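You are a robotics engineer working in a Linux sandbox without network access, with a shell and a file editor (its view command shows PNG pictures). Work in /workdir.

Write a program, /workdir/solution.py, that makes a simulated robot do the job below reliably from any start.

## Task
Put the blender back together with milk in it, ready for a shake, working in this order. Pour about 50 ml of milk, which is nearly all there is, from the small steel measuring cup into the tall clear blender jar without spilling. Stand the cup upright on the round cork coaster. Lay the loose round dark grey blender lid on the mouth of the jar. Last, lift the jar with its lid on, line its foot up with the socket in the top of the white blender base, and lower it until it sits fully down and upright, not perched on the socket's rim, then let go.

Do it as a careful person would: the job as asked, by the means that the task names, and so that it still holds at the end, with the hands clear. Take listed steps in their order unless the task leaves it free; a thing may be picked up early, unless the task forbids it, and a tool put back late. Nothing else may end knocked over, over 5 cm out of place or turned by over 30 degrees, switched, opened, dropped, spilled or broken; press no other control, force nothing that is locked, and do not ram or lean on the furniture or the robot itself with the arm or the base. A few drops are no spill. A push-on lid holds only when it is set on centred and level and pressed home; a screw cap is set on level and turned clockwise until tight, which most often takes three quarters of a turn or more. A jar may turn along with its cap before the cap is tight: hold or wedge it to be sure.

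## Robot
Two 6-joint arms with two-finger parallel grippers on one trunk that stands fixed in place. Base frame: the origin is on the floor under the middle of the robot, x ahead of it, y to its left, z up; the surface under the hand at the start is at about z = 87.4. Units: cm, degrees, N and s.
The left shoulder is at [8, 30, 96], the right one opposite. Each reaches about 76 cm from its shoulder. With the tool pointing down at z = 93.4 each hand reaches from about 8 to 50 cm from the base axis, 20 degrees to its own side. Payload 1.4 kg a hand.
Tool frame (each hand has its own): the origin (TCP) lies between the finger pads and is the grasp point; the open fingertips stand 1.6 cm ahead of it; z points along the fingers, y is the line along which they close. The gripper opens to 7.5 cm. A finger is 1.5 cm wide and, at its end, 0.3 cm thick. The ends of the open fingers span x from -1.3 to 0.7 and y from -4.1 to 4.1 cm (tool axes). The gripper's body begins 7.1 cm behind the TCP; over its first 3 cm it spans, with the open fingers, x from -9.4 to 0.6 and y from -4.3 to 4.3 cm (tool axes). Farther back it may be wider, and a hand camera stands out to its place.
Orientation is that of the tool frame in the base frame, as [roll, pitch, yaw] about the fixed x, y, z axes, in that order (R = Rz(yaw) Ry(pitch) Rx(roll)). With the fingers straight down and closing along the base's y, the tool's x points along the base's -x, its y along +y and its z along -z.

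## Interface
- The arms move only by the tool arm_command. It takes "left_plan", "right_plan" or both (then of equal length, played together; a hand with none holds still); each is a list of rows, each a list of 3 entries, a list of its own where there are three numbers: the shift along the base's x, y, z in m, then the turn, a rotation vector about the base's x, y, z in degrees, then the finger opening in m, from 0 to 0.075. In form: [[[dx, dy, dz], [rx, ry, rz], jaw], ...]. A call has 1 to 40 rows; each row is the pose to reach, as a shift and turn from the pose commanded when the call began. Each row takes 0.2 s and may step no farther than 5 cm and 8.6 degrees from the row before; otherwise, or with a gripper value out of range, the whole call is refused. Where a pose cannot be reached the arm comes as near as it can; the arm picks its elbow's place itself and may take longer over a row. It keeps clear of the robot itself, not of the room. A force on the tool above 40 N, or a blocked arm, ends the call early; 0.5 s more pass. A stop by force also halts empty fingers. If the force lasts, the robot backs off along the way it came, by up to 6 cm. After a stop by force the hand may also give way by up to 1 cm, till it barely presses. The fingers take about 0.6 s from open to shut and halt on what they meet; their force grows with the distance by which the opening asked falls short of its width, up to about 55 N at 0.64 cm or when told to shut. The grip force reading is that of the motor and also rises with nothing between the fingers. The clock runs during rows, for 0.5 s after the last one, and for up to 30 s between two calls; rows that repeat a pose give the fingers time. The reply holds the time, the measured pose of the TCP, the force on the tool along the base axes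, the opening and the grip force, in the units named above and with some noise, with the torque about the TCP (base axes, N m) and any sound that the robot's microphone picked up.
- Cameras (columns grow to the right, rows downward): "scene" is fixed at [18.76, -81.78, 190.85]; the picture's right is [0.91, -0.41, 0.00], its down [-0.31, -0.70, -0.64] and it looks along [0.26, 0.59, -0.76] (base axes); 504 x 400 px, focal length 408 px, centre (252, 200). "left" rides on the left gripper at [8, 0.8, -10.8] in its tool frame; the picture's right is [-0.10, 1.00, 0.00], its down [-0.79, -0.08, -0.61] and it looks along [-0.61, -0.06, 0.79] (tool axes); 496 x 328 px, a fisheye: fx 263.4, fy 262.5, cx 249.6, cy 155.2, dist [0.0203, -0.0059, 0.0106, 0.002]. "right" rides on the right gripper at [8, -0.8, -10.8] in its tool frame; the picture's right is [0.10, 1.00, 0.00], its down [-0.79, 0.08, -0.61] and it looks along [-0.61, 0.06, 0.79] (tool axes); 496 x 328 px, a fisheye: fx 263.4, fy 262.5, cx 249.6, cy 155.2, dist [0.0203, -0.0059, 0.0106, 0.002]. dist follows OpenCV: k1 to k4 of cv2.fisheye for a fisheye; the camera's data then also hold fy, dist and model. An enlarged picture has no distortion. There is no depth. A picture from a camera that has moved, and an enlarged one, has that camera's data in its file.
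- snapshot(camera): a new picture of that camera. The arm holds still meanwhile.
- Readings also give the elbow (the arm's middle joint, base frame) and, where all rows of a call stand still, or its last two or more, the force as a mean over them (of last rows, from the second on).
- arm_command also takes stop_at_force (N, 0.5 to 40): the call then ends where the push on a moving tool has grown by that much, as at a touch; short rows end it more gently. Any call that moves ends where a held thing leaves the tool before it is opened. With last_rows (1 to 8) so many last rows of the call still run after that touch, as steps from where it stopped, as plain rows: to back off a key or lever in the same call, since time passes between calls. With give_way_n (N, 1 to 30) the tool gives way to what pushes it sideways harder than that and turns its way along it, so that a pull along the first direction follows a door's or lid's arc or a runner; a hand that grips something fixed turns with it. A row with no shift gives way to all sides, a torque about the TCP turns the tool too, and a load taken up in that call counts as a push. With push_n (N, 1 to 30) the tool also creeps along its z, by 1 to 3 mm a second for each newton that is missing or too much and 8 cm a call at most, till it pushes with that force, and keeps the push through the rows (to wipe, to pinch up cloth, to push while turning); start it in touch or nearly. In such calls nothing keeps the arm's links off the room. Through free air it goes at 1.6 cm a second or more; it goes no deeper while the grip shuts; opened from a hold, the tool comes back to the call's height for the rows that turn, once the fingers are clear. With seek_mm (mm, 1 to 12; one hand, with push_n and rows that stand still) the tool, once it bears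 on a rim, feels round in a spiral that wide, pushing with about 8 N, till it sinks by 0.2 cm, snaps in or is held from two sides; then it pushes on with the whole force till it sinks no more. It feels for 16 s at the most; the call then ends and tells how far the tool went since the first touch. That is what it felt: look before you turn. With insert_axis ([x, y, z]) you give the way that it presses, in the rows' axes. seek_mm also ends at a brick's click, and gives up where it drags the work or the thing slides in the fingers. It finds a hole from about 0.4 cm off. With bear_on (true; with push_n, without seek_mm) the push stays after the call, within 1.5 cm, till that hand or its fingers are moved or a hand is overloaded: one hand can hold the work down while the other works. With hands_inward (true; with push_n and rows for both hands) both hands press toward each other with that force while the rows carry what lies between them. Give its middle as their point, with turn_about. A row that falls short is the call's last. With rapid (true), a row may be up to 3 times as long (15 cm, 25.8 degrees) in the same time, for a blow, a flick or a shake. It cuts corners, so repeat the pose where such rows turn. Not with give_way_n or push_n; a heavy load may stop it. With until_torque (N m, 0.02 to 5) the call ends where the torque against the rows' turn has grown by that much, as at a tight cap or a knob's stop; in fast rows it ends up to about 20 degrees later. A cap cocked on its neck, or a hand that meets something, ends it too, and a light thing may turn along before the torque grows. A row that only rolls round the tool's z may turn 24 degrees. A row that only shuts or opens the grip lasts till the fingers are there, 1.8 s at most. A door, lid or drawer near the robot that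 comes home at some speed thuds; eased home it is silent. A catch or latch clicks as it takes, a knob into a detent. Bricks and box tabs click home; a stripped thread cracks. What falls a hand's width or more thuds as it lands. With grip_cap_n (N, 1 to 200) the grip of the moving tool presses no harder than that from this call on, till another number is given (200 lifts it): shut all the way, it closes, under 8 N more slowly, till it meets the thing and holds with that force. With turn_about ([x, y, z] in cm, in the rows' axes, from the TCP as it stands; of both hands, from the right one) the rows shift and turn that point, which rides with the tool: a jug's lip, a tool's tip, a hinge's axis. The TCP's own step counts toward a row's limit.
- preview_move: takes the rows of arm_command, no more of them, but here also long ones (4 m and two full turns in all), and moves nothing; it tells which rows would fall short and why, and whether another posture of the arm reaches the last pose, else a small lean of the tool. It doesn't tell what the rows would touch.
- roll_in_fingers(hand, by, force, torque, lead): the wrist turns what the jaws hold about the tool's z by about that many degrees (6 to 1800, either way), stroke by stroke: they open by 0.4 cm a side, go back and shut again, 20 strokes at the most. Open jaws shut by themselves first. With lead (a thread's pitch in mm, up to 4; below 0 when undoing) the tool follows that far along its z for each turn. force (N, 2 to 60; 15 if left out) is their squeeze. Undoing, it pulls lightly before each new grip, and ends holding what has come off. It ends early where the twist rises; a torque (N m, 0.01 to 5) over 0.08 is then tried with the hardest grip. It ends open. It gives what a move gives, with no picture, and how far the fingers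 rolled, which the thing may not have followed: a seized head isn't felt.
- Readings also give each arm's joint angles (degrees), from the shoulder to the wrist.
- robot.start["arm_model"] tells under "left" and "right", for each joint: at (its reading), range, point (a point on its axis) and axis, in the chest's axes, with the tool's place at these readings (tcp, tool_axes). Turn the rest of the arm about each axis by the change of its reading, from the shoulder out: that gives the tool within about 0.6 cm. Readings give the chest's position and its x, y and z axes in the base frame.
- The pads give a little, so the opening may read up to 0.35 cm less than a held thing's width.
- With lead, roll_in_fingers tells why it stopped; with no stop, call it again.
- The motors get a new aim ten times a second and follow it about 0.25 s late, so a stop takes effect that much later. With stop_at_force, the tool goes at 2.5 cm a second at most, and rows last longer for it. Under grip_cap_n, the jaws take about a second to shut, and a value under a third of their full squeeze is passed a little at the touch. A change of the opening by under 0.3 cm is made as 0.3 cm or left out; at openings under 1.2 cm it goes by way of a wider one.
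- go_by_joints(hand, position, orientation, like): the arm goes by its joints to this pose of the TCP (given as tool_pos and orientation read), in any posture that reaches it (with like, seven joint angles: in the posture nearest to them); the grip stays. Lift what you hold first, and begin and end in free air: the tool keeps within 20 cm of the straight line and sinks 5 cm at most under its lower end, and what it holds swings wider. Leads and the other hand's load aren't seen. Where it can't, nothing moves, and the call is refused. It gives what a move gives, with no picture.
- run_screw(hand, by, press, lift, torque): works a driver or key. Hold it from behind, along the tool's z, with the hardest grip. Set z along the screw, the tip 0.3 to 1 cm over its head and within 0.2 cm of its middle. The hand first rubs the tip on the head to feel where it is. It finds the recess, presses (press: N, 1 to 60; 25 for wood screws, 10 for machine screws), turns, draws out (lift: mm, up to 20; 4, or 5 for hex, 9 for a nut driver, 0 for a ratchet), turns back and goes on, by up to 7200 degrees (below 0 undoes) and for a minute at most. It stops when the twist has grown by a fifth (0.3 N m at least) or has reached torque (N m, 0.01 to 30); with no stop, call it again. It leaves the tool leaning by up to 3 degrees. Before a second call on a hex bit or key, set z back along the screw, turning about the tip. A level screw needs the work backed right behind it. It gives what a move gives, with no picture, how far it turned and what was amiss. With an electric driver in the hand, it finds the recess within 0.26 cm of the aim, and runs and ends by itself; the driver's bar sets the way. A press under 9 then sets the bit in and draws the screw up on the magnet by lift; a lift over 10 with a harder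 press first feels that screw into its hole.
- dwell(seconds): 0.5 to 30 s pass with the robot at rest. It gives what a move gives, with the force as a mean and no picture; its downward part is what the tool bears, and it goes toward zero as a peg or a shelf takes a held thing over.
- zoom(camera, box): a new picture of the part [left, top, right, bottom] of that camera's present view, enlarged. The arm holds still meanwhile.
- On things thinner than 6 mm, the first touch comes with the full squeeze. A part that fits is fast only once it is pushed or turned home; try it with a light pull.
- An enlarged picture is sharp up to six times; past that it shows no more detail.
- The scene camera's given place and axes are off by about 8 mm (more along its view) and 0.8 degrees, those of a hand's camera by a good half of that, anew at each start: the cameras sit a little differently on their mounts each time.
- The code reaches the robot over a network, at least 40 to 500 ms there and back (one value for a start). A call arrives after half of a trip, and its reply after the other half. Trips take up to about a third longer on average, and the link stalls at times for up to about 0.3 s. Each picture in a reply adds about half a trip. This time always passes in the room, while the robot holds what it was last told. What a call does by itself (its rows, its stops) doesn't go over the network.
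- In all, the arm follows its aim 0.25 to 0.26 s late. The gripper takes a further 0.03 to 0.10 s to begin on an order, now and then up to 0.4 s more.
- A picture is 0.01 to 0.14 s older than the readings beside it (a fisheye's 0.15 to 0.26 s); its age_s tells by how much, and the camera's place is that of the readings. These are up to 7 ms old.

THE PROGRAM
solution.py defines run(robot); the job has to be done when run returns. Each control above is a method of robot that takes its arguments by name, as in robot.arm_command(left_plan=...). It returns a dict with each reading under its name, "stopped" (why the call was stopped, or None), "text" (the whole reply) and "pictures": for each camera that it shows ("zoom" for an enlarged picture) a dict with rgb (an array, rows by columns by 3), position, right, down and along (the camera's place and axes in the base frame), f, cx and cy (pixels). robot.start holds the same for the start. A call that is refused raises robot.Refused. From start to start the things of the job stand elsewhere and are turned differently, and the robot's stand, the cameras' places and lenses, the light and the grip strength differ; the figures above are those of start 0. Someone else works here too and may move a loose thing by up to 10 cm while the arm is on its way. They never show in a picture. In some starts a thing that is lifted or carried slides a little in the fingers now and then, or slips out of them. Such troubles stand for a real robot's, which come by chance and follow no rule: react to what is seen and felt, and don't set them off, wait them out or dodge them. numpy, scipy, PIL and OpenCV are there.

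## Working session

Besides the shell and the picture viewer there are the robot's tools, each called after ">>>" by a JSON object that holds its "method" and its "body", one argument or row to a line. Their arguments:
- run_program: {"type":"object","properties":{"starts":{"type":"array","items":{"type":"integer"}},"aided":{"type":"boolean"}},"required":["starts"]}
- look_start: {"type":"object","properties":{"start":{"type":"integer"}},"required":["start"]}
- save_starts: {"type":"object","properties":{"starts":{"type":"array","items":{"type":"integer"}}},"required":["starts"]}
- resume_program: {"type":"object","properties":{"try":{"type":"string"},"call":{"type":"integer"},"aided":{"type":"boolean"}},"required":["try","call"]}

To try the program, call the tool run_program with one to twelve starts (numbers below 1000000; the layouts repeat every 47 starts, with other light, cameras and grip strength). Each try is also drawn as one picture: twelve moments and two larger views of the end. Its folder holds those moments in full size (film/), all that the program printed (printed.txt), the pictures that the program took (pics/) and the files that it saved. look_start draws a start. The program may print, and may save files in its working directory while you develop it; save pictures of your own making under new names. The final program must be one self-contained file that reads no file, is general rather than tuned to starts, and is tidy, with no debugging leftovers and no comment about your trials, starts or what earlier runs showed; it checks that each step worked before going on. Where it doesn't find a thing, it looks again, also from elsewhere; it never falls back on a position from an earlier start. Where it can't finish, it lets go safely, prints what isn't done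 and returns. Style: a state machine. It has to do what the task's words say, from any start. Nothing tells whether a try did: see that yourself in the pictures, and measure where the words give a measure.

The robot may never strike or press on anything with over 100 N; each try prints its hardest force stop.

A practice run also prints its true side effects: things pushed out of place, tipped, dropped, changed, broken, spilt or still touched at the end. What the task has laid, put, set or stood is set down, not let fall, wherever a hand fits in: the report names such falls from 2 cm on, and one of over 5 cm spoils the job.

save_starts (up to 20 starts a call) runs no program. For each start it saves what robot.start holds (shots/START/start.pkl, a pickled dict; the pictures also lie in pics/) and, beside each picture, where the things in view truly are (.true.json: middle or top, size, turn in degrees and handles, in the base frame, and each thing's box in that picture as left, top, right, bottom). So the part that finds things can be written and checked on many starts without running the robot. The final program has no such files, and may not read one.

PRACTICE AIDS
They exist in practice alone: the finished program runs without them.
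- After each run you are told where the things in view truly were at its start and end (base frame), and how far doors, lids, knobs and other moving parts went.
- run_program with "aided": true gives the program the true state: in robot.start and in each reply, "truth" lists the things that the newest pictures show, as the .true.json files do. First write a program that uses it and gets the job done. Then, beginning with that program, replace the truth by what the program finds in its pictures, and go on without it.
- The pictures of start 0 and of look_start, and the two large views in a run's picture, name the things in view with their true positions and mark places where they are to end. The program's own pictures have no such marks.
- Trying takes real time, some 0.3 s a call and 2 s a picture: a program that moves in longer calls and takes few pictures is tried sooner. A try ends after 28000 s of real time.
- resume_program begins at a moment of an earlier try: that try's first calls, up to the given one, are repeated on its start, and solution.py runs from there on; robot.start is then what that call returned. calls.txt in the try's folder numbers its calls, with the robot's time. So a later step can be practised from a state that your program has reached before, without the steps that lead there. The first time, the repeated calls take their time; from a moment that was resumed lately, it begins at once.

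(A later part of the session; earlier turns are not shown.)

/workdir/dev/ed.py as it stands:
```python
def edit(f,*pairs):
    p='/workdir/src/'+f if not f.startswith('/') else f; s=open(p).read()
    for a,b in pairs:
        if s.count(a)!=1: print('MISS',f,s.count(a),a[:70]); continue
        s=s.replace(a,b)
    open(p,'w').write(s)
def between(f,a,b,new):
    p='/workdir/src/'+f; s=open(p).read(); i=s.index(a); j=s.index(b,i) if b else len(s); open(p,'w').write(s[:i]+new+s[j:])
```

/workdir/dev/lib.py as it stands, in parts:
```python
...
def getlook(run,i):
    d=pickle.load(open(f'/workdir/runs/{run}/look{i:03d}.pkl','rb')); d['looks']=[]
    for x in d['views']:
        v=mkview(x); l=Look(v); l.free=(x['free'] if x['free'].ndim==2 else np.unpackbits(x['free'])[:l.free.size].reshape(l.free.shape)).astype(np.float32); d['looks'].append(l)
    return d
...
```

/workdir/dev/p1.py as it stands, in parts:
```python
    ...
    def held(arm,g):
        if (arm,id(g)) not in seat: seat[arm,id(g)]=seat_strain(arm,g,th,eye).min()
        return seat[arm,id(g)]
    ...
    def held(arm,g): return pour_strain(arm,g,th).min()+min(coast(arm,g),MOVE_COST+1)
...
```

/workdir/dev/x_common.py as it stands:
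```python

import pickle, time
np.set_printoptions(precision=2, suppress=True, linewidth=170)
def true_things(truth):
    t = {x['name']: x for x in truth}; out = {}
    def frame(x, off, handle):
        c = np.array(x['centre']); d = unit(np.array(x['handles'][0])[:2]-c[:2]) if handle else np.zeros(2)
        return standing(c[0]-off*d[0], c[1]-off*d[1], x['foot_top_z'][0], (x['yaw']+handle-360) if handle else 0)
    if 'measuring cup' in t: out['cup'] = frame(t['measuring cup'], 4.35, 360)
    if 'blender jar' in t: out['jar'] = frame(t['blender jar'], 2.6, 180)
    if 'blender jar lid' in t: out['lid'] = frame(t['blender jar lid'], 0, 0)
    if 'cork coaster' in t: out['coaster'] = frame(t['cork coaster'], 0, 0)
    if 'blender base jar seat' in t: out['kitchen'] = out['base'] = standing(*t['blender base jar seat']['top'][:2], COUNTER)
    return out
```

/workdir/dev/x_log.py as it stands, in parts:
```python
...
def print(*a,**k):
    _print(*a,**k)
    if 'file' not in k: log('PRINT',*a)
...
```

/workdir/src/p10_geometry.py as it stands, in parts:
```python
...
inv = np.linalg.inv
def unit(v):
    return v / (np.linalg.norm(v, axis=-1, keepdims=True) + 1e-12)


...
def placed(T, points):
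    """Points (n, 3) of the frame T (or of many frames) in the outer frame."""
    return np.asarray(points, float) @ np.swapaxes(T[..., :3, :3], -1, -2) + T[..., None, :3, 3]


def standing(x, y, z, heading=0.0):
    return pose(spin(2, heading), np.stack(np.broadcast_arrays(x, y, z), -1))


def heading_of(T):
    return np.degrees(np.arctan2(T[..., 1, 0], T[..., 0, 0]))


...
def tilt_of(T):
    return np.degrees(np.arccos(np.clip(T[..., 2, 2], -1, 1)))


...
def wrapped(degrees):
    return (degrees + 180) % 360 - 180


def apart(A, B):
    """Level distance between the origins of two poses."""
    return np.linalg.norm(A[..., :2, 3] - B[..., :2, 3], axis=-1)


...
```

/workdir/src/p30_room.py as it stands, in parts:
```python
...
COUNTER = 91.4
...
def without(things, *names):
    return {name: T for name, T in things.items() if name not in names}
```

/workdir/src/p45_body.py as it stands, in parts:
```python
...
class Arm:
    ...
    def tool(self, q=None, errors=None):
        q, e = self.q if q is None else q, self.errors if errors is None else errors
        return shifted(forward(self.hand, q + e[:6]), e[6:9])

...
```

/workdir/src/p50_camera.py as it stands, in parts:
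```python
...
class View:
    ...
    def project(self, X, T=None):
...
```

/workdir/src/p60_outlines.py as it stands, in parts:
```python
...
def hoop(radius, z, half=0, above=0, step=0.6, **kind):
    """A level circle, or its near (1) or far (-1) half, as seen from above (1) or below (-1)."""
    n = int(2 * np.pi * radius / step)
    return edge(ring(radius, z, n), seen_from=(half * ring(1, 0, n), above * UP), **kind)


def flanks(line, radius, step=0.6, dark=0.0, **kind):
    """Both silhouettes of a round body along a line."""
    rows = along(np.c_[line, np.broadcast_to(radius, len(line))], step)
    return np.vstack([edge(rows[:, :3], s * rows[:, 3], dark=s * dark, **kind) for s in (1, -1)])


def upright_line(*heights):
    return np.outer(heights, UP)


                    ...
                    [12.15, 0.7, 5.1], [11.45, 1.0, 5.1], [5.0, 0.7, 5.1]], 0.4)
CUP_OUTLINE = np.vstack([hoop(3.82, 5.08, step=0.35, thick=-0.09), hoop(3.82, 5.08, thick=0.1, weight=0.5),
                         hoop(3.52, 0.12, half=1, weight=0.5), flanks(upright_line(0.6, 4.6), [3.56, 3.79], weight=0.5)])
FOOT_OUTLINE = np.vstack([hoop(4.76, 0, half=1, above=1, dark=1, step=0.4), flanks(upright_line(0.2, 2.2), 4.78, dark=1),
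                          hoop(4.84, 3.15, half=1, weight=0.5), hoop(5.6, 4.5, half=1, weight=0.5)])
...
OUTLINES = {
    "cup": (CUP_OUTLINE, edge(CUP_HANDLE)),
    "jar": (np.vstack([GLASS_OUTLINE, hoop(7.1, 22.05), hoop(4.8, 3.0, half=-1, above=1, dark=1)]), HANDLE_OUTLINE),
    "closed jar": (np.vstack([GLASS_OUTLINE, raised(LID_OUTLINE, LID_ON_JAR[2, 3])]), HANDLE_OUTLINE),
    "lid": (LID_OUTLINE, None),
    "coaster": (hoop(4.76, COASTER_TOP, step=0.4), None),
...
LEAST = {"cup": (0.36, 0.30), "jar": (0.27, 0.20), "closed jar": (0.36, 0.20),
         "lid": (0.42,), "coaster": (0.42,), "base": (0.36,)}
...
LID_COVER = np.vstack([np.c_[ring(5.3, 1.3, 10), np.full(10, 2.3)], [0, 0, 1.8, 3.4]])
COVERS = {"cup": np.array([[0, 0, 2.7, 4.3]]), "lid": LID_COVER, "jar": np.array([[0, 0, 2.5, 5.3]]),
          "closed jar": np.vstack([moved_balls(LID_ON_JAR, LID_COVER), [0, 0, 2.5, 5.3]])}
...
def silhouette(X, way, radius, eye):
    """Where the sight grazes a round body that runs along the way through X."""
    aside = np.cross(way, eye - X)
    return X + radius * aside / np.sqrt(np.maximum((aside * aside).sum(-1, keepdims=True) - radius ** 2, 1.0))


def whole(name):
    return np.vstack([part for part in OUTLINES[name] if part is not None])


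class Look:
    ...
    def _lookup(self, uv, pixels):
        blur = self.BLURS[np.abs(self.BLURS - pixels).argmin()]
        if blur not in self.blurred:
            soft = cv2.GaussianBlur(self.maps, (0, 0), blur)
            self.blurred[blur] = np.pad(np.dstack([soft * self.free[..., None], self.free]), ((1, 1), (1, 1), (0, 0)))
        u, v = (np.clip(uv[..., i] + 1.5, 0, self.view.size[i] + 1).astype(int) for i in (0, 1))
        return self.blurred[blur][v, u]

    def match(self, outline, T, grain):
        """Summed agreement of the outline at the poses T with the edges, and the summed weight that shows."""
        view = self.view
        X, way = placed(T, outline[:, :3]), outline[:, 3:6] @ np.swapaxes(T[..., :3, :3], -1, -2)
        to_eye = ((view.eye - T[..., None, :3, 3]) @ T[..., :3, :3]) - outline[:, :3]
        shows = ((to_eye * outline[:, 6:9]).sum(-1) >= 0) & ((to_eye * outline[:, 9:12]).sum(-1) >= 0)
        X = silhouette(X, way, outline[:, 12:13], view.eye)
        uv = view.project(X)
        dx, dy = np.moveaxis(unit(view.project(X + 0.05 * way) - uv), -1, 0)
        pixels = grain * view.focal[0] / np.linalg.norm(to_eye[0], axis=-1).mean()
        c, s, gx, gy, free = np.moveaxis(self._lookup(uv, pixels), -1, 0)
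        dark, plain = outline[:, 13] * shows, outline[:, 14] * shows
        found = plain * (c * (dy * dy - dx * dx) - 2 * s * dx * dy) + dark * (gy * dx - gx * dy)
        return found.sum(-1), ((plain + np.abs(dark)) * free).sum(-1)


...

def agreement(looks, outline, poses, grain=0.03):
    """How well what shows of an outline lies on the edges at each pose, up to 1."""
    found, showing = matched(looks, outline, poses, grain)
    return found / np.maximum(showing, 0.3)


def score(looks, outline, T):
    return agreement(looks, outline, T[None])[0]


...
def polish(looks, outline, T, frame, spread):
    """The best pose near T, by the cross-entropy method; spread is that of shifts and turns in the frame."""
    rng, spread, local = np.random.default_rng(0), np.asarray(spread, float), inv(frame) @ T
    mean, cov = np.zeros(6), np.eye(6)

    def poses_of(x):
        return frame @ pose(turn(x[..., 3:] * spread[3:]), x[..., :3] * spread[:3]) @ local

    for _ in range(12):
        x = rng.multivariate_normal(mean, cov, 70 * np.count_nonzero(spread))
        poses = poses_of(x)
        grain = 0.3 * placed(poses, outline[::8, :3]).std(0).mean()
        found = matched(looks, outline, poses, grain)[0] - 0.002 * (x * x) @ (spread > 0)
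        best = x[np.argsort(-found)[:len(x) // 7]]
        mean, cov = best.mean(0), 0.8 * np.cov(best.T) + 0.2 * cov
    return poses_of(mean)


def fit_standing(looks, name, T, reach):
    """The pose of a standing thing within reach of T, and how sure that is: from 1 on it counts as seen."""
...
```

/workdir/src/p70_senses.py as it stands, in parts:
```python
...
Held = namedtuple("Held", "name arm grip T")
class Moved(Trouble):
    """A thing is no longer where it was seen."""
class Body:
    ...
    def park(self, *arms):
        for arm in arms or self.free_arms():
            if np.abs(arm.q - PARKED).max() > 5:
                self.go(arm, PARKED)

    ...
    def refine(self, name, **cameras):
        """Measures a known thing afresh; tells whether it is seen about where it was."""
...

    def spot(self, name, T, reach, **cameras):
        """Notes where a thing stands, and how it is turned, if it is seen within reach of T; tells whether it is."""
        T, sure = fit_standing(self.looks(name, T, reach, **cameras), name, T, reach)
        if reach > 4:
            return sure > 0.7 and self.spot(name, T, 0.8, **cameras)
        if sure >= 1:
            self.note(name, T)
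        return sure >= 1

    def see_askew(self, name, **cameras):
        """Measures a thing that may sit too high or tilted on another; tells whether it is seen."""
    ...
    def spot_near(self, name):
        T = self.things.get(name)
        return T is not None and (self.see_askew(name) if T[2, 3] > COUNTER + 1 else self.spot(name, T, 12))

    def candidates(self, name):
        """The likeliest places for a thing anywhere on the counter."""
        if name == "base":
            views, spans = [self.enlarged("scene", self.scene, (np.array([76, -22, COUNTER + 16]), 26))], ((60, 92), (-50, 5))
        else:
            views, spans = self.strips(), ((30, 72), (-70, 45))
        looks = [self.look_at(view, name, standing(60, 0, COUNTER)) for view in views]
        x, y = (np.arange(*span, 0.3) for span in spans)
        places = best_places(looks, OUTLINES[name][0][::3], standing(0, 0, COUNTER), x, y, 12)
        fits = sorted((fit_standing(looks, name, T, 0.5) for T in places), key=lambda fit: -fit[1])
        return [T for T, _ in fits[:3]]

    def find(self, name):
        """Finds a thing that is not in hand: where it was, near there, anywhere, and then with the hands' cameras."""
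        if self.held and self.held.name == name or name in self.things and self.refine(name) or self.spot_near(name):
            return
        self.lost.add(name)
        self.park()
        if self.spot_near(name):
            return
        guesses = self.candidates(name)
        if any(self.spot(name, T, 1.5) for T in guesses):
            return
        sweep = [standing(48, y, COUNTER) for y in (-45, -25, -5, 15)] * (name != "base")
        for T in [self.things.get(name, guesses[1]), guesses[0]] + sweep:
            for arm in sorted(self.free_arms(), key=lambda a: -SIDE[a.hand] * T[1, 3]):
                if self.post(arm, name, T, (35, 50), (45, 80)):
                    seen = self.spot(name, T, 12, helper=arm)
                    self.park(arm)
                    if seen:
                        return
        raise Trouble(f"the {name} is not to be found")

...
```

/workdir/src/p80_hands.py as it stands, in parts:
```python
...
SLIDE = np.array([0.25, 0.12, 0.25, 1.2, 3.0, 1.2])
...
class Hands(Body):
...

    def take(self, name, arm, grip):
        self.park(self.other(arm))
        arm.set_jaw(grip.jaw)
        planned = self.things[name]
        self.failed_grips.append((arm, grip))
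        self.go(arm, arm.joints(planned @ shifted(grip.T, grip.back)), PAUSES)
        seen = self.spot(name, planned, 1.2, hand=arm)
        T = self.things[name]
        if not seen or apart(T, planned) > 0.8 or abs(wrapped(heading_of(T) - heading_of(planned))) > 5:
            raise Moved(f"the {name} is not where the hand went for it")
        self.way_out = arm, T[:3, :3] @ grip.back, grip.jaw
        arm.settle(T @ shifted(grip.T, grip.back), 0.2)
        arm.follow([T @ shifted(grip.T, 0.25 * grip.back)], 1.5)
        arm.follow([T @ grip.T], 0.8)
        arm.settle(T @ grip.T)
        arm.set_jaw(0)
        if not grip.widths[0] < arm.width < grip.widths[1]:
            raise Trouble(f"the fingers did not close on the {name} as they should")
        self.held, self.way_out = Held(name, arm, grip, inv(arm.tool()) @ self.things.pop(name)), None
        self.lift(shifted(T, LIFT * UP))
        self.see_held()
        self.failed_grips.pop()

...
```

View /workdir/dev/a.png

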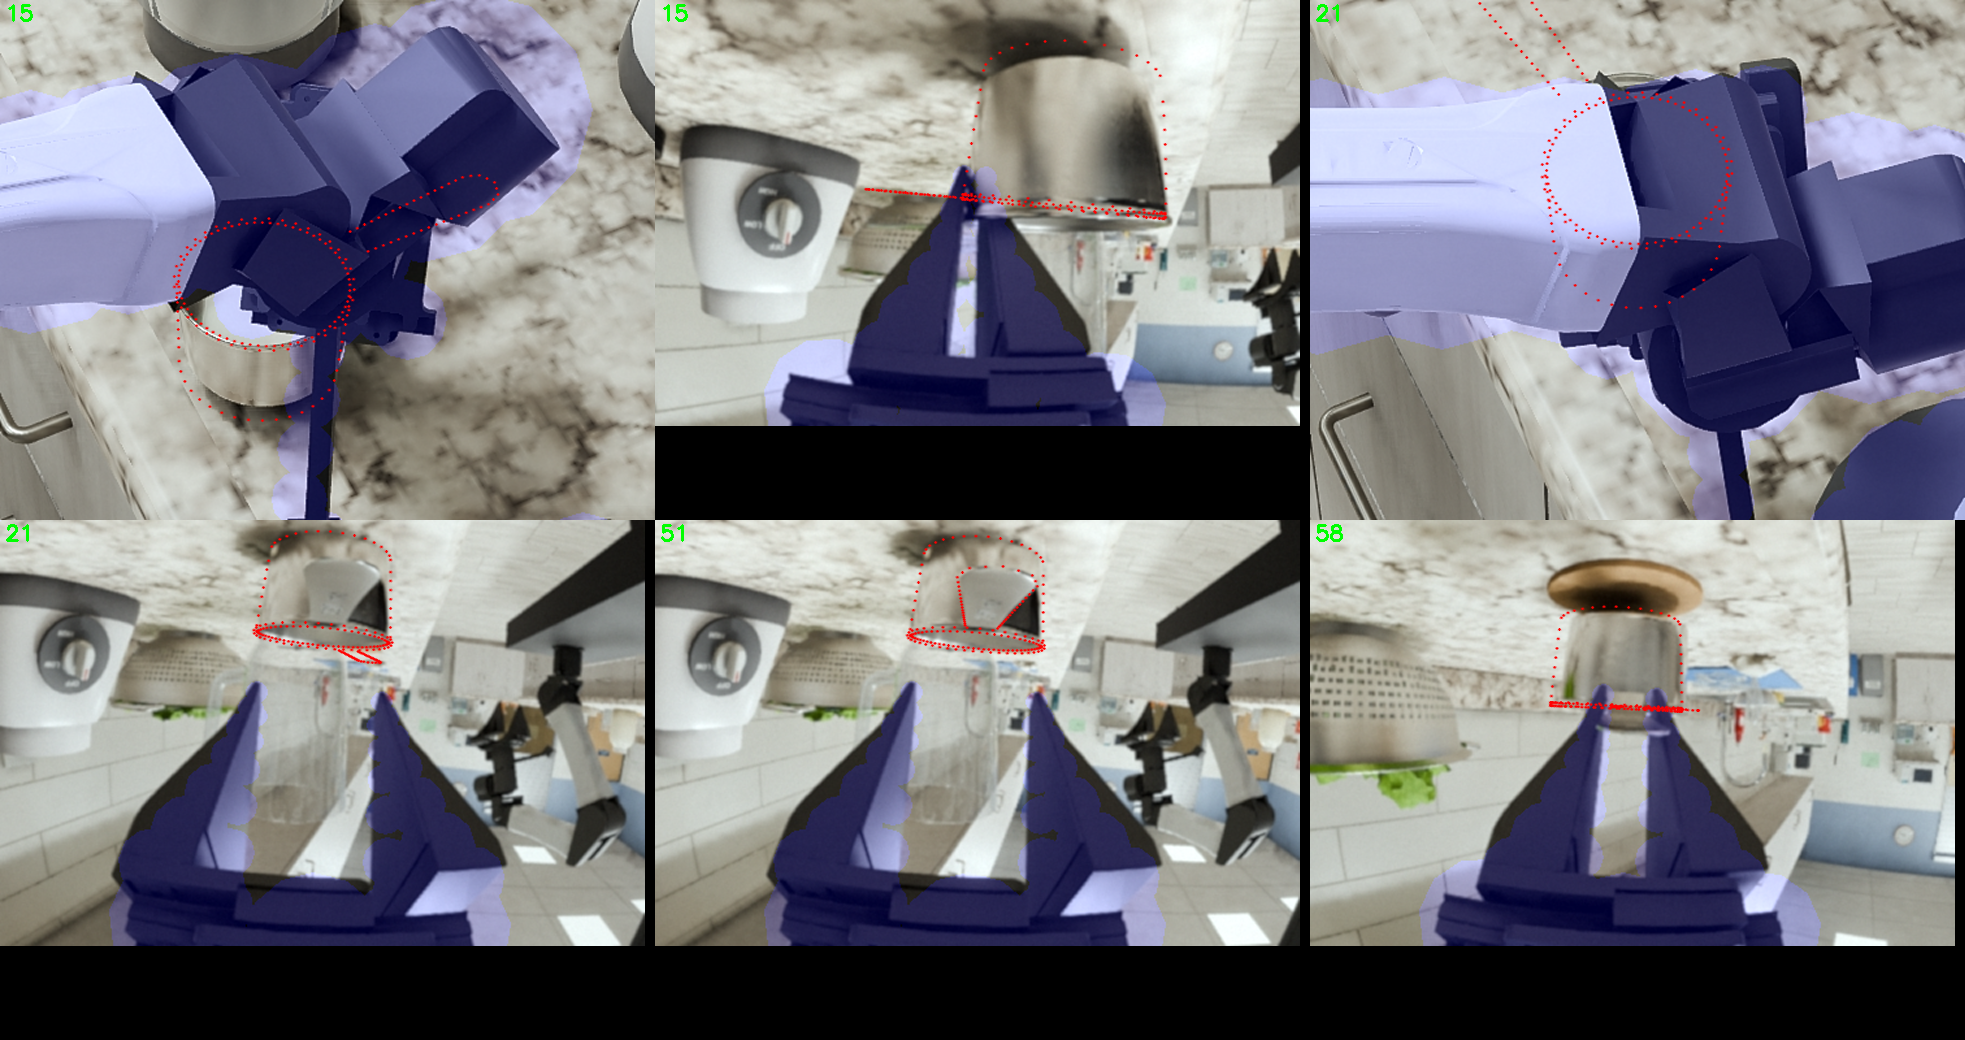

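```bash
cd /workdir/dev; export OMP_NUM_THREADS=1; python - <<'EOF'
from ed import *
between('p60_outlines.py','    def match(self','def agreement','''    def match(self, outline, T, grain, like):
        """Summed agreement of the outline at the poses T with the edges, and the summed weight that shows.

        Each piece counts by its length in the picture; which pieces face the camera goes by the poses in like.
        """
        view = self.view
        X, way = placed(T, outline[:, :3]), outline[:, 3:6] @ np.swapaxes(T[..., :3, :3], -1, -2)
        to_eye = ((view.eye - like[..., None, :3, 3]) @ like[..., :3, :3]) - outline[:, :3]
        far = np.linalg.norm(to_eye, axis=-1)
        facing, level = ((to_eye * outline[:, i:i + 3]).sum(-1) / far for i in (6, 9))
        shows = (facing >= 0) & ((level > 0.08) | (outline[:, 11] == 0))
        length = np.sqrt(np.maximum(1 - ((to_eye * outline[:, 3:6]).sum(-1) / far) ** 2, 0))
        length *= shows * np.minimum(np.linalg.norm(view.eye - like[..., None, :3, 3], axis=-1) / far, 1.5)
        X = silhouette(X, way, outline[:, 12:13], view.eye)
        uv = view.project(X)
        dx, dy = np.moveaxis(unit(view.project(X + 0.05 * way) - uv), -1, 0)
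        c, s, gx, gy, free = np.moveaxis(self._lookup(uv, grain * view.focal[0] / far[0].mean()), -1, 0)
        dark, plain = outline[:, 13] * length, outline[:, 14] * length
        found = plain * (c * (dy * dy - dx * dx) - 2 * s * dx * dy) + dark * (gy * dx - gx * dy)
        return found.sum(-1), ((plain + np.abs(dark)) * free).sum(-1)


def matched(looks, outline, poses, grain=0.03, like=None):
    """For each pose, the shares of an outline that lie on edges and that show; edges are blurred by grain cm."""
    sums = [np.sum([look.match(outline, some, grain, some if like is None else like[None]) for look in looks], 0)
            for some in np.array_split(poses, len(poses) // 400 + 1)]
    return np.hstack(sums) / np.abs(outline[:, 13:]).sum()


''')
edit('p60_outlines.py',("np.maximum(showing, 0.3)","np.maximum(showing, 0.4)"),("matched(looks, outline, poses, grain)[0] - 0.002","matched(looks, outline, poses, grain, poses_of(mean))[0] - 0.002"),
 ("[[0, 0, 2.5, 5.3]]","[[0, 0, 2.2, 5.8]]"),("[0, 0, 2.5, 5.3]])","[0, 0, 2.2, 5.8]])"))
between('p60_outlines.py','CUP_OUTLINE =','FOOT_OUTLINE =','''CUP_OUTLINE = np.vstack([hoop(3.82, 5.08, half=1, thick=0.1, step=0.4), hoop(3.82, 5.08, half=-1, above=1, thick=0.1),
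                         hoop(3.82, 5.08, above=1, thick=-0.09, step=0.4), hoop(3.52, 0.12, half=1),
                         flanks(upright_line(0.5, 4.7), [3.56, 3.79], 0.4)])
''')
edit('p70_senses.py',('''        if self.held and self.held.name == name or name in self.things and self.refine(name) or self.spot_near(name):
            return
        self.lost.add(name)
        self.park()
        if self.spot_near(name):
            return
''','''        if self.held and self.held.name == name:
            return
        if name in self.things:
            if self.refine(name) or name in self.lost and self.spot_near(name):
                return
            self.park()
            if self.refine(name) or self.spot_near(name):
                return
        self.lost.add(name)
        self.park()
'''),('''        T = self.things.get(name)
        return T is not None and (self.see_askew(name) if T[2, 3] > COUNTER + 1 else self.spot(name, T, 12))''','''        T = self.things[name]
        return self.see_askew(name) if T[2, 3] > COUNTER + 1 else self.spot(name, T, 12)'''),
 ('''        if reach > 4:
            return sure > 0.7''','''        if self.taken(name, T):
            return False
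        if reach > 4:
            return sure > 0.7'''),
 ("    def spot(self",'''    def taken(self, name, T):
        """Whether another thing is known to stand at a place."""
        others = without(self.things, name, "kitchen", *self.lost)
        return any(apart(T, at) < 6 and {name, other} != {"cup", "coaster"} for other, at in others.items())

    def spot(self'''),
 ("fits = sorted((fit_standing(looks, name, T, 0.5) for T in places), key=lambda fit: -fit[1])\n        return [T for T, _ in fits[:3]]",
  "fits = [fit_standing(looks, name, T, 0.5) for T in places if not self.taken(name, T)]\n        return [T for T, _ in sorted(fits, key=lambda fit: -fit[1])[:3]]"),
 ("for T in [self.things.get(name, guesses[1]), guesses[0]] + sweep:","for T in ([self.things[name]] if name in self.things else []) + guesses[:1] + sweep:"))
edit('p80_hands.py',('''        seen = self.spot(name, planned, 1.2, hand=arm)
        T = self.things[name]
        if not seen or apart(T, planned) > 0.8 or abs(wrapped(heading_of(T) - heading_of(planned))) > 5:
            raise Moved(f"the {name} is not where the hand went for it")
''','''        T = self.see_from(arm, name)
'''),("self.held, self.way_out = Held(name, arm, grip, inv(arm.tool()) @ self.things.pop(name)), None\n","self.held, self.way_out = Held(name, arm, grip, inv(arm.tool()) @ T), None\n        del self.things[name]\n"),
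 ("    def take(self",'''    def see_from(self, arm, name):
        """The pose of a thing as the hand that waits before it has to go by."""
        T, (body, handle) = self.things[name], OUTLINES[name]
        looks = self.looks(name, T, hand=arm)
        T = polish(looks, whole(name), T, T, [0.3, 0.3, 0.15, 0, 0, 0 if handle is None else 1.5])
        if any(score(looks, part, T) < 0.8 * least for part, least in zip(OUTLINES[name], LEAST[name])):
            self.park(arm)
            self.spot_near(name)
            raise Moved(f"the {name} is not where the hand went for it")
        return T

    def take(self'''))
EOF
cat > r1.py <<'EOF'
from lib import *
def fmt(T): return '(%.2f,%.2f,%.2f h%.1f t%.1f)'%(*T[:3,3],heading_of(T),tilt_of(T))
P=standing(44.57,-17.92,COUNTER,-105.6)
for i in (21,27,30,51):
    d=getlook('031_start8',i); T=polish(d['looks'],whole('cup'),P,P,[.3,.3,.15,0,0,1.5]); print(i,fmt(T),[round(score(d['looks'],o,T),2) for o in OUTLINES['cup']])
for run,ii in (('031_start8',(15,16,17,52,53,54,55,57,58)),('031_start0',(14,15,16,17,18))):
  for i in ii:
    d=getlook(run,i); T=d['T']; o=whole('cup'); L=d['looks']
    if d['kind']!='held': continue
    if i==15 and run[-1]=='8': T=standing(44.26,-18.3,93.4,6.2)
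    fits=np.array([polish(L,o,T,d['tool'][1],w*SLIDE) for w in (1,2,4)]); m=matched(L,o,fits)[0]; F=fits[(m-[0,.01,.03]).argmax()]; x=d['truth']['measuring cup']
    print(i,fmt(T),'->',fmt(F),m,[round(score([l],o,F),2) for l in L],'true',x['yaw'],x['tilt'],x['centre'],placed(F,[[4.35,0,2.6]])[0])
EOF
python r1.py
```

```text
21 (44.72,-18.00,91.24 h-106.2 t0.0) [np.float64(0.51), np.float64(0.61)]
27 (44.66,-17.78,91.19 h-106.1 t0.0) [np.float64(0.58), np.float64(0.51)]
30 (44.65,-18.02,91.22 h-105.9 t0.0) [np.float64(0.53), np.float64(0.6)]
51 (44.68,-17.83,91.24 h-106.1 t0.0) [np.float64(0.57), np.float64(0.57)]
15 (44.26,-18.30,93.40 h6.2 t0.0) -> (44.52,-18.35,93.16 h5.9 t1.3) [0.33 0.34 0.33] [np.float64(0.26), np.float64(0.58)] true 8.0 1 [48.4, -18.4, 96.0] [ 48.79 -17.89  95.85]
16 (44.63,-18.78,94.76 h-104.8 t8.9) -> (44.56,-18.58,94.79 h-104.9 t8.0) [0.46 0.44 0.44] [np.float64(0.63), np.float64(0.43)] true -105.0 10 [43.2, -23.0, 98.1] [ 43.43 -22.39  97.93]
17 (44.18,-17.60,93.99 h-104.8 t1.2) -> (44.29,-17.64,93.95 h-104.8 t0.8) [0.47 0.49 0.47] [np.float64(0.67), np.float64(0.51)] true -105.0 1 [42.9, -22.3, 96.8] [ 43.19 -21.81  96.61]
52 (44.56,-17.68,93.48 h-107.4 t3.3) -> (44.62,-17.49,93.54 h-107.4 t3.7) [0.27 0.28 0.28] [np.float64(0.33), np.float64(0.35)] true -107.0 1 [43.1, -22.4, 96.2] [ 43.29 -21.8   95.86]
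53 (48.36,4.09,115.22 h-137.6 t1.2) -> (48.26,4.19,114.96 h-135.9 t2.5) [0.32 0.32 0.31] [np.float64(0.48), np.float64(0.32)] true -134.0 4 [45.3, 0.8, 117.7] [ 45.21   1.26 117.74]
54 (46.89,6.22,116.67 h-134.8 t38.5) -> (46.87,6.16,116.71 h-134.8 t38.5) [0.28 0.29 0.28] [np.float64(0.35), np.float64(0.36)] true -130.0 40 [45.2, 1.6, 118.6] [ 44.96   1.95 118.77]
55 (46.35,6.17,118.60 h-135.1 t65.4) -> (46.22,6.20,118.52 h-131.3 t66.0) [0.41 0.45 0.45] [np.float64(0.64), np.float64(0.3)] true -131.0 67 [45.1, 1.0, 119.4] [ 45.13   1.35 119.5 ]
57 (48.69,24.01,94.28 h-137.2 t0.6) -> (48.51,24.11,94.09 h-131.0 t4.1) [0.26 0.27 0.3 ] [np.float64(0.51), np.float64(0.25)] true -131.0 5 [46.2, 21.1, 96.3] [45.84 20.9  96.96]
58 (48.75,25.41,94.39 h-133.7 t1.0) -> (48.69,25.28,94.43 h-133.7 t1.6) [0.25 0.25 0.26] [np.float64(0.35), np.float64(0.26)] true -129.0 5 [46.6, 22.3, 96.4] [45.75 22.14 97.1 ]
15 (53.58,-32.72,93.35 h-166.7 t1.2) -> (53.58,-32.71,93.36 h-166.5 t1.3) [0.42 0.42 0.41] [np.float64(0.67), np.float64(0.24)] true -173.0 1 [49.1, -33.7, 95.9] [ 49.4  -33.75  96.04]
16 (46.32,-3.46,114.84 h-165.7 t1.1) -> (46.38,-3.23,114.89 h-165.3 t1.0) [0.44 0.4  0.44] [np.float64(0.59), np.float64(0.25)] true -171.0 1 [42.1, -4.0, 117.2] [ 42.13  -4.32 117.42]
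17 (46.10,0.01,117.19 h-165.0 t39.8) -> (46.18,0.09,117.42 h-165.3 t41.5) [0.31 0.32 0.3 ] [np.float64(0.46), np.float64(0.32)] true -169.0 39 [42.4, -2.5, 119.4] [ 42.42  -2.68 119.4 ]
18 (46.13,-0.60,119.15 h-165.7 t65.6) -> (46.12,-0.63,119.15 h-166.0 t65.6) [0.37 0.38 0.38] [np.float64(0.56), np.float64(0.37)] true -168.0 66 [42.4, -4.0, 120.2] [ 42.45  -3.98 120.14]
```

```bash
cd /workdir && ls && wc -l src/* && cat dev/mk.sh && cat src/p10_geometry.py src/p20_arm.py src/p30_room.py
```

```text
__pycache__
dev
pics
runs
shots
solution.py
src
start0
  118 src/p10_geometry.py
   92 src/p20_arm.py
  123 src/p30_room.py
   46 src/p40_routes.py
  160 src/p45_body.py
  137 src/p50_camera.py
   32 src/p55_calibration.py
  223 src/p60_outlines.py
  161 src/p65_plans.py
  249 src/p70_senses.py
  191 src/p80_hands.py
  275 src/p90_job.py
 1807 total
#!/bin/bash
cd /workdir; cat src/p*.py dev/x_log.py > solution.py; [ -n "$1" ] && echo "RESUME='/workdir/runs/$1'" >> solution.py; [ -n "$2" ] && cat dev/$2 >> solution.py; python -m py_compile solution.py
from collections import namedtuple
from itertools import product

import cv2
import numpy as np
from scipy.ndimage import maximum_filter
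from scipy.optimize import least_squares
from scipy.spatial.distance import cdist
from scipy.spatial.transform import Rotation, Slerp

# ---------------------------------------------------------------- geometry

UP = np.array([0.0, 0.0, 1.0])


class Trouble(Exception):
    """A step did not work; the state machine decides what follows."""


def spin(axis, degrees):
    """Rotation matrices about the x, y or z axis (0, 1, 2) for one angle or many."""
    a = np.radians(np.asarray(degrees, float))
    i, j = (axis + 1) % 3, (axis + 2) % 3
    R = np.zeros(a.shape + (3, 3))
    R[..., axis, axis] = 1
    R[..., i, i] = R[..., j, j] = np.cos(a)
    R[..., j, i] = np.sin(a)
    R[..., i, j] = -np.sin(a)
    return R


def pose(R=np.eye(3), p=(0, 0, 0)):
    """Homogeneous transforms from rotations and places; both may be stacked."""
    R, p = np.asarray(R, float), np.asarray(p, float)
    T = np.zeros(np.broadcast_shapes(R.shape[:-2], p.shape[:-1]) + (4, 4))
    T[..., :3, :3], T[..., :3, 3], T[..., 3, 3] = R, p, 1
    return T


inv = np.linalg.inv


def unit(v):
    return v / (np.linalg.norm(v, axis=-1, keepdims=True) + 1e-12)


def turn(vector):
    return Rotation.from_rotvec(vector, degrees=True).as_matrix()


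def turn_between(A, B):
    """Rotation vector (degrees, fixed axes) that leads from pose A to pose B."""
    R = B[..., :3, :3] @ np.swapaxes(A[..., :3, :3], -1, -2)
    return Rotation.from_matrix(R).as_rotvec(degrees=True)


def nudge(T, x):
    """T shifted by x[:3] and turned about its own origin by x[3:6], in fixed axes."""
    return pose(turn(x[3:6]) @ T[:3, :3], T[:3, 3] + x[:3])


def shifted(T, d):
    return pose(T[..., :3, :3], T[..., :3, 3] + d)


def placed(T, points):
    """Points (n, 3) of the frame T (or of many frames) in the outer frame."""
    return np.asarray(points, float) @ np.swapaxes(T[..., :3, :3], -1, -2) + T[..., None, :3, 3]


def standing(x, y, z, heading=0.0):
    return pose(spin(2, heading), np.stack(np.broadcast_arrays(x, y, z), -1))


def heading_of(T):
    return np.degrees(np.arctan2(T[..., 1, 0], T[..., 0, 0]))


def bearing(d):
    return np.degrees(np.arctan2(d[..., 1], d[..., 0]))


def tilt_of(T):
    return np.degrees(np.arccos(np.clip(T[..., 2, 2], -1, 1)))


def upright(T):
    """T turned about its origin by the least angle that makes its z vertical."""
    return pose(turn(unit(np.cross(T[:3, 2], UP)) * tilt_of(T)) @ T[:3, :3], T[:3, 3])


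def wrapped(degrees):
    return (degrees + 180) % 360 - 180


def apart(A, B):
    """Level distance between the origins of two poses."""
    return np.linalg.norm(A[..., :2, 3] - B[..., :2, 3], axis=-1)


def between(A, B, step=1.0, angle=3.0):
    """Poses from A to B, both included, on a straight line with an even turn."""
    d, w = B[:3, 3] - A[:3, 3], turn_between(A, B)
    n = int(max(np.linalg.norm(d) / step, np.linalg.norm(w) / angle)) + 2
    t = np.linspace(0, 1, n)[:, None]
    return pose(turn(t * w) @ A[:3, :3], A[:3, 3] + t * d)


def through(poses, step=1.0, angle=3.0):
    legs = [between(A, B, step, angle)[1:] for A, B in zip(poses, poses[1:])]
    return np.concatenate([np.asarray(poses[0])[None]] + legs)


def pointing(heading, lean, roll=0.0):
    """Tool orientation: fingers leaning from straight down toward a heading."""
    return spin(2, heading) @ spin(1, 180 - np.asarray(lean)) @ spin(2, roll)


# ---------------------------------------------------------------- the arms

SIDE = {"left": 1.0, "right": -1.0}
OTHER = {"left": "right", "right": "left"}
UPPER_ARM, FOREARM, FOREARM_BEND, WRIST = 26.40, 25.22, 13.77, 7.41
TOOL = np.array([4.41, 0.0, 16.62])
JOINT_LOW = np.array([-148.0, -88, 2, -88, 2, -118])
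JOINT_HIGH = np.array([173.0, 118, 175, 88, 178, 118])
PARKED = np.array([-60.0, -35, 125, 68, 90, 0])
WIDE = 7.5


def arm_root(hand):
    return np.array([6.0, 30.0 * SIDE[hand], 96.0])


def link_frames(hand, q):
    """Frames of upper arm, forearm, wrist and tool for joint angles (..., 6)."""
    s, q = SIDE[hand], np.asarray(q, float)
    swing = spin(2, -s * q[..., 0])
    upper = pose(swing @ spin(1, q[..., 1]), arm_root(hand) + 2 * swing[..., 0])
    fore = upper @ pose(spin(1, q[..., 2]), UPPER_ARM * UP)
    wrist = fore @ pose(spin(1, q[..., 3]), spin(1, -FOREARM_BEND) @ (FOREARM * UP))
    flange = pose(spin(0, s * (90 - q[..., 4])) @ spin(2, -s * q[..., 5]), WRIST * UP)
    return upper, fore, wrist, wrist @ flange @ pose(p=TOOL)


def forward(hand, q):
    return link_frames(hand, q)[3]


def inverse(hand, T):
    """Joint angles (elbow up) for tool poses; NaN where the arm is too short."""
    s, R = SIDE[hand], T[..., :3, :3]
    w = T[..., :3, 3] - R @ TOOL - arm_root(hand)
    swing = bearing(w)
    M = spin(2, -swing) @ R
    pitch = (np.arctan2(M[..., 0, 2], M[..., 2, 2]) + 0.5) % (2 * np.pi) - 0.5
    N = spin(1, -np.degrees(pitch)) @ M
    yaw = np.degrees(np.arctan2(-N[..., 1, 2], N[..., 2, 2]))
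    roll = np.degrees(np.arctan2(-N[..., 0, 1], N[..., 0, 0]))
    out = np.hypot(w[..., 0], w[..., 1]) - 2 - WRIST * np.sin(pitch)
    high = w[..., 2] - WRIST * np.cos(pitch)
    c = (out ** 2 + high ** 2 - UPPER_ARM ** 2 - FOREARM ** 2) / (2 * UPPER_ARM * FOREARM)
    bend = np.arccos(np.where(np.abs(c) <= 1, c, np.nan))
    inner = np.arctan2(FOREARM * np.sin(bend), UPPER_ARM + FOREARM * np.cos(bend))
    shoulder = np.degrees(np.arctan2(out, high) - inner)
    elbow = np.degrees(bend) + FOREARM_BEND
    return np.stack([-s * swing, shoulder, elbow, np.degrees(pitch) - shoulder - elbow,
                     90 - s * yaw, -s * roll], -1)


def joint_room(q):
    """Degrees to the nearest joint stop, stretched elbow or wrist lock."""
    low = JOINT_LOW + [0, 0, 32, 0, 5, 0]
    high = JOINT_HIGH - [0, 0, 0, 0, 5, 0]
    return np.nan_to_num(np.minimum(q - low, high - q).min(-1), nan=-99.0)


# Balls (x, y, z, radius) that cover each link in its own frame.
UPPER_BALLS = np.array([[0, 0, z, 4.0] for z in (9, 14, 19)] + [[0, 0, 26.4, 5.5]])
FORE_BALLS = np.array([[-6, 0, z, 4.2] for z in (2, 7, 12, 16, 20)])
WRIST_BALLS = np.array([[0, 0, 0, 4.4], [-5.2, 0, 7, 4.2], [-7.6, 0, 7, 4.5], [-5, 0, 3, 3.4]])
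PALM_BALLS = np.array(
    [[-4.4, 0, z, 3.4] for z in (-18, -15.5, -13, -10.5)]
    + [[x, y, -7.6, 1.6] for x in (-8.4, -4.4, -0.4) for y in (-3.2, 0, 3.2)]
    + [[-8.6, 0, -9.3, 2.0]] + [[x, 0, -12.3, 1.1] for x in (0.5, 2.5, 4.5, 6.5)])
FINGER_BALLS = np.array(
    [[0.3, 0.15, 1.2, 0.4], [-0.8, 0.15, 1.1, 0.4], [0.3, 0.2, 0.1, 0.45], [-1.2, 0.2, 0.0, 0.45],
     [0.2, 0.3, -1.0, 0.55], [-1.7, 0.3, -1.1, 0.55], [0.0, 0.4, -2.2, 0.7], [-2.4, 0.4, -2.3, 0.7],
     [-0.2, 0.7, -3.6, 0.9], [-3.6, 0.6, -3.6, 0.9], [-0.3, 1.1, -5.1, 1.1], [0.0, 1.7, -6.3, 0.9],
     [-3.0, 1.0, -5.5, 1.3], [-5.5, 0.8, -5.0, 1.1], [-7.8, 0.8, -6.0, 1.1]])
FINGER_BALLS = np.vstack([FINGER_BALLS, FINGER_BALLS * [1, -1, 1, 1]])


def moved_balls(T, balls):
    centres = placed(T, balls[:, :3])
    return np.concatenate([centres, np.broadcast_to(balls[:, 3:], centres.shape[:-1] + (1,))], -1)


def hand_balls(hand, jaw):
    fingers = FINGER_BALLS + np.sign(FINGER_BALLS[:, 1:2]) * [0, jaw / 2, 0, 0]
    return np.vstack([fingers, PALM_BALLS, [8.7, 0.8 * SIDE[hand], -11.9, 1.8]])


def arm_balls(hand, q, jaw):
    """All balls of an arm; those of the fingers come first."""
    upper, fore, wrist, tool = link_frames(hand, q)
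    return np.concatenate([moved_balls(tool, hand_balls(hand, jaw)), moved_balls(wrist, WRIST_BALLS),
                           moved_balls(fore, FORE_BALLS), moved_balls(upper, UPPER_BALLS)], -2)


# ---------------------------------------------------------------- the things and the room

# A thing's frame lies in the middle of its underside, with x toward its handle.
# The base's frame lies on the counter under its socket.
COUNTER = 91.4
CUP_RIM, CUP_HEIGHT, CUP_HANDLE_END, CUP_HANDLE_WIDTH = 3.9, 5.2, 12.6, 2.0
JAR_RIM, JAR_HEIGHT, FOOT, FOOT_HEIGHT = 7.2, 22.0, 4.8, 3.0
JAR_HANDLE = np.array([[7.0, 0, 20.1], [9.8, 0, 19.9], [11.1, 0, 19.2], [11.5, 0, 17.8],
                       [10.7, 0, 9.0], [9.8, 0, 7.9], [6.0, 0, 7.0]])
TUBE = 0.82
LID_RIM, LID_PLUG, LID_TOP, KNOB, KNOB_TOP = 7.5, 1.0, 1.8, 2.0, 4.2
COASTER_RIM, COASTER_TOP = 4.8, 0.5
SOCKET_INNER, SOCKET_OUTER, SOCKET_FLOOR, SOCKET_RIM = 5.14, 5.77, 13.5, 16.5
LID_ON_JAR = pose(p=(0, 0, JAR_HEIGHT - 0.6))

# Cones are (lower radius, upper radius, lower z, upper z); a wall is an open cone;
# a tube is a line of points with a radius.
SHAPES = {
    "cup": {"cones": [(3.75, CUP_RIM, 0, CUP_HEIGHT)],
            "tube": (np.array([[4.5, 0, 5.0], [11.7, 0, 5.0]]), 1.0)},
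    "jar": {"cones": [(FOOT, FOOT, 0, FOOT_HEIGHT), (5.9, 6.8, 4, 16)],
            "walls": [(6.7, 7.1, 16, JAR_HEIGHT)], "tube": (JAR_HANDLE, TUBE)},
    "lid": {"cones": [(LID_RIM, LID_RIM, 0, LID_TOP)],
            "tube": (np.array([[0, 0, 2.0], [0, 0, 2.4]]), KNOB)},
    "coaster": {"cones": [(COASTER_RIM, COASTER_RIM, 0, COASTER_TOP)]},
    "base": {"cones": [(11.8, 11.8, 0, 8.7), (9, 7.3, 8.7, SOCKET_FLOOR)],
             "walls": [(5.6, 5.6, SOCKET_FLOOR, SOCKET_RIM)]},
}
SHAPES["closed jar"] = {"cones": SHAPES["jar"]["cones"] + [(6.8, 7.3, 16, 22), (LID_RIM, LID_RIM, 22, 23.2),
                                                           (KNOB, KNOB, 23.2, 25.7)], "tube": SHAPES["jar"]["tube"]}

# Furniture and appliances to keep clear of: boxes as (x, x, y, y, z, z) and upright drums as
# (x, y, radius, height). The frame of the "kitchen" lies where the base is first seen.
COUNTER_EDGE, STRIP_RIGHT, STRIP_LEFT = -40.0, -39.0, 60.0
WORKTOPS = np.array([[COUNTER_EDGE - 0.5, 99, -200, 200, -99, 0], [-200, 99, -200, STRIP_RIGHT, -99, 0.5]])
FURNITURE = np.array([[-12, 99, -200, 200, 51, 200], [-13, 99, -200, -32, 0, 22],
                      [-200, 99, -200, -47, 0, 17], [-46, 99, -200, -48, 0, 40],
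                      [-36, 99, STRIP_LEFT, 200, 0, 9]])
APPLIANCES = np.array([[2, -20.3, 9.5, 25], [-7, -23.5, 5, 22], [-6.8, -14.6, 2.4, 5],
                       [1.3, 31.2, 14.1, 13], [1.3, 31.2, 11.5, 19], [1.3, 17.5, 4.5, 13.5], [1.3, 45, 4.5, 13.5]])
TRUNK = np.array([[-20, 13, -39, 39, 0, 90], [-9, 2, -5, 5, 0, 250],
                  [0, 12, 24, 36, 0, 100], [0, 12, -36, -24, 0, 100]])


def rounded(*excess):
    """Distance to a solid from how far a point lies beyond it along each of its axes."""
    outside = np.sqrt(sum(np.maximum(e, 0) ** 2 for e in excess))
    return outside + np.minimum(np.maximum.reduce(excess), 0)


def box_distance(X, boxes):
    return np.minimum.reduce([rounded(*[np.maximum(b[2 * i] - X[..., i], X[..., i] - b[2 * i + 1])
                                        for i in range(3)]) for b in boxes])


def shape_distance(name, X):
    shape, r, z = SHAPES[name], np.hypot(X[..., 0], X[..., 1]), X[..., 2]
    found = []
    for kind in ("cones", "walls"):
        for r0, r1, z0, z1 in shape.get(kind, ()):
            out = r - np.interp(z, [z0, z1], [r0, r1])
            found.append(rounded(out if kind == "cones" else np.abs(out) - 0.15, np.maximum(z0 - z, z - z1)))
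    if "tube" in shape:
        points, radius = shape["tube"]
        for a, d in zip(points, np.diff(points, axis=0)):
            t = np.clip((X - a) @ d / (d @ d), 0, 1)
            found.append(np.linalg.norm(X - a - t[..., None] * d, axis=-1) - radius)
    return np.minimum.reduce(found)


def ring(radius, z, n=48):
    a = np.arange(n) * 2 * np.pi / n
    return np.c_[radius * np.cos(a), radius * np.sin(a), np.full(n, z)]


def along(points, step):
    """Evenly spaced points on a line through the given ones."""
    s = np.r_[0, np.cumsum(np.linalg.norm(np.diff(points, axis=0), axis=1))]
    t = np.linspace(0, s[-1], int(s[-1] / step) + 2)
    return np.stack([np.interp(t, s, c) for c in np.transpose(points)], -1)


def skin_of(name):
    """Small balls on the surface of a thing."""
    shape, parts = SHAPES[name], []
    for r0, r1, z0, z1 in shape["cones"] + shape.get("walls", []):
        for r, z in along([[r0, z0], [r1, z1]], 5.0):
            parts.append(np.c_[ring(r, z, 14), np.zeros(14)])
    parts.append(np.c_[ring(shape["cones"][0][0] / 2, 0, 6), np.zeros(6)])
    if "tube" in shape:
        line = along(shape["tube"][0], 2.5)
        parts.append(np.c_[line, np.full(len(line), shape["tube"][1])])
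    return np.vstack(parts)


SKIN = {name: skin_of(name) for name in SHAPES}


def ball_gap(A, B):
    """Least gap between two sets of balls; either may be stacked."""
    a, b = A[..., :3], B[..., :3]
    square = (a * a).sum(-1)[..., None] + (b * b).sum(-1)[..., None, :] - 2 * a @ np.swapaxes(b, -1, -2)
    return (np.sqrt(np.maximum(square, 0)) - A[..., 3:] - B[..., None, :, 3]).min((-1, -2))


def room_gap(balls, things, worktop=True):
    """Least gap of balls (..., n, 4) from the things and the kitchen."""
    X, found = balls[..., :3], []
    for name, T in without(things, "kitchen").items():
        found.append(shape_distance(name, (X - T[:3, 3]) @ T[:3, :3]))
    if "kitchen" in things:
        L = X - things["kitchen"][:3, 3]
        found.append(box_distance(L, np.vstack([FURNITURE, WORKTOPS]) if worktop else FURNITURE))
        found += [rounded(np.hypot(L[..., 0] - x, L[..., 1] - y) - r, L[..., 2] - h) for x, y, r, h in APPLIANCES]
    else:
        found.append(box_distance(X, [[30, 200, -200, 200, 0, COUNTER + 24]]))
    return (np.minimum.reduce(found) - balls[..., 3]).min(-1)


def without(things, *names):
    return {name: T for name, T in things.items() if name not in names}
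```

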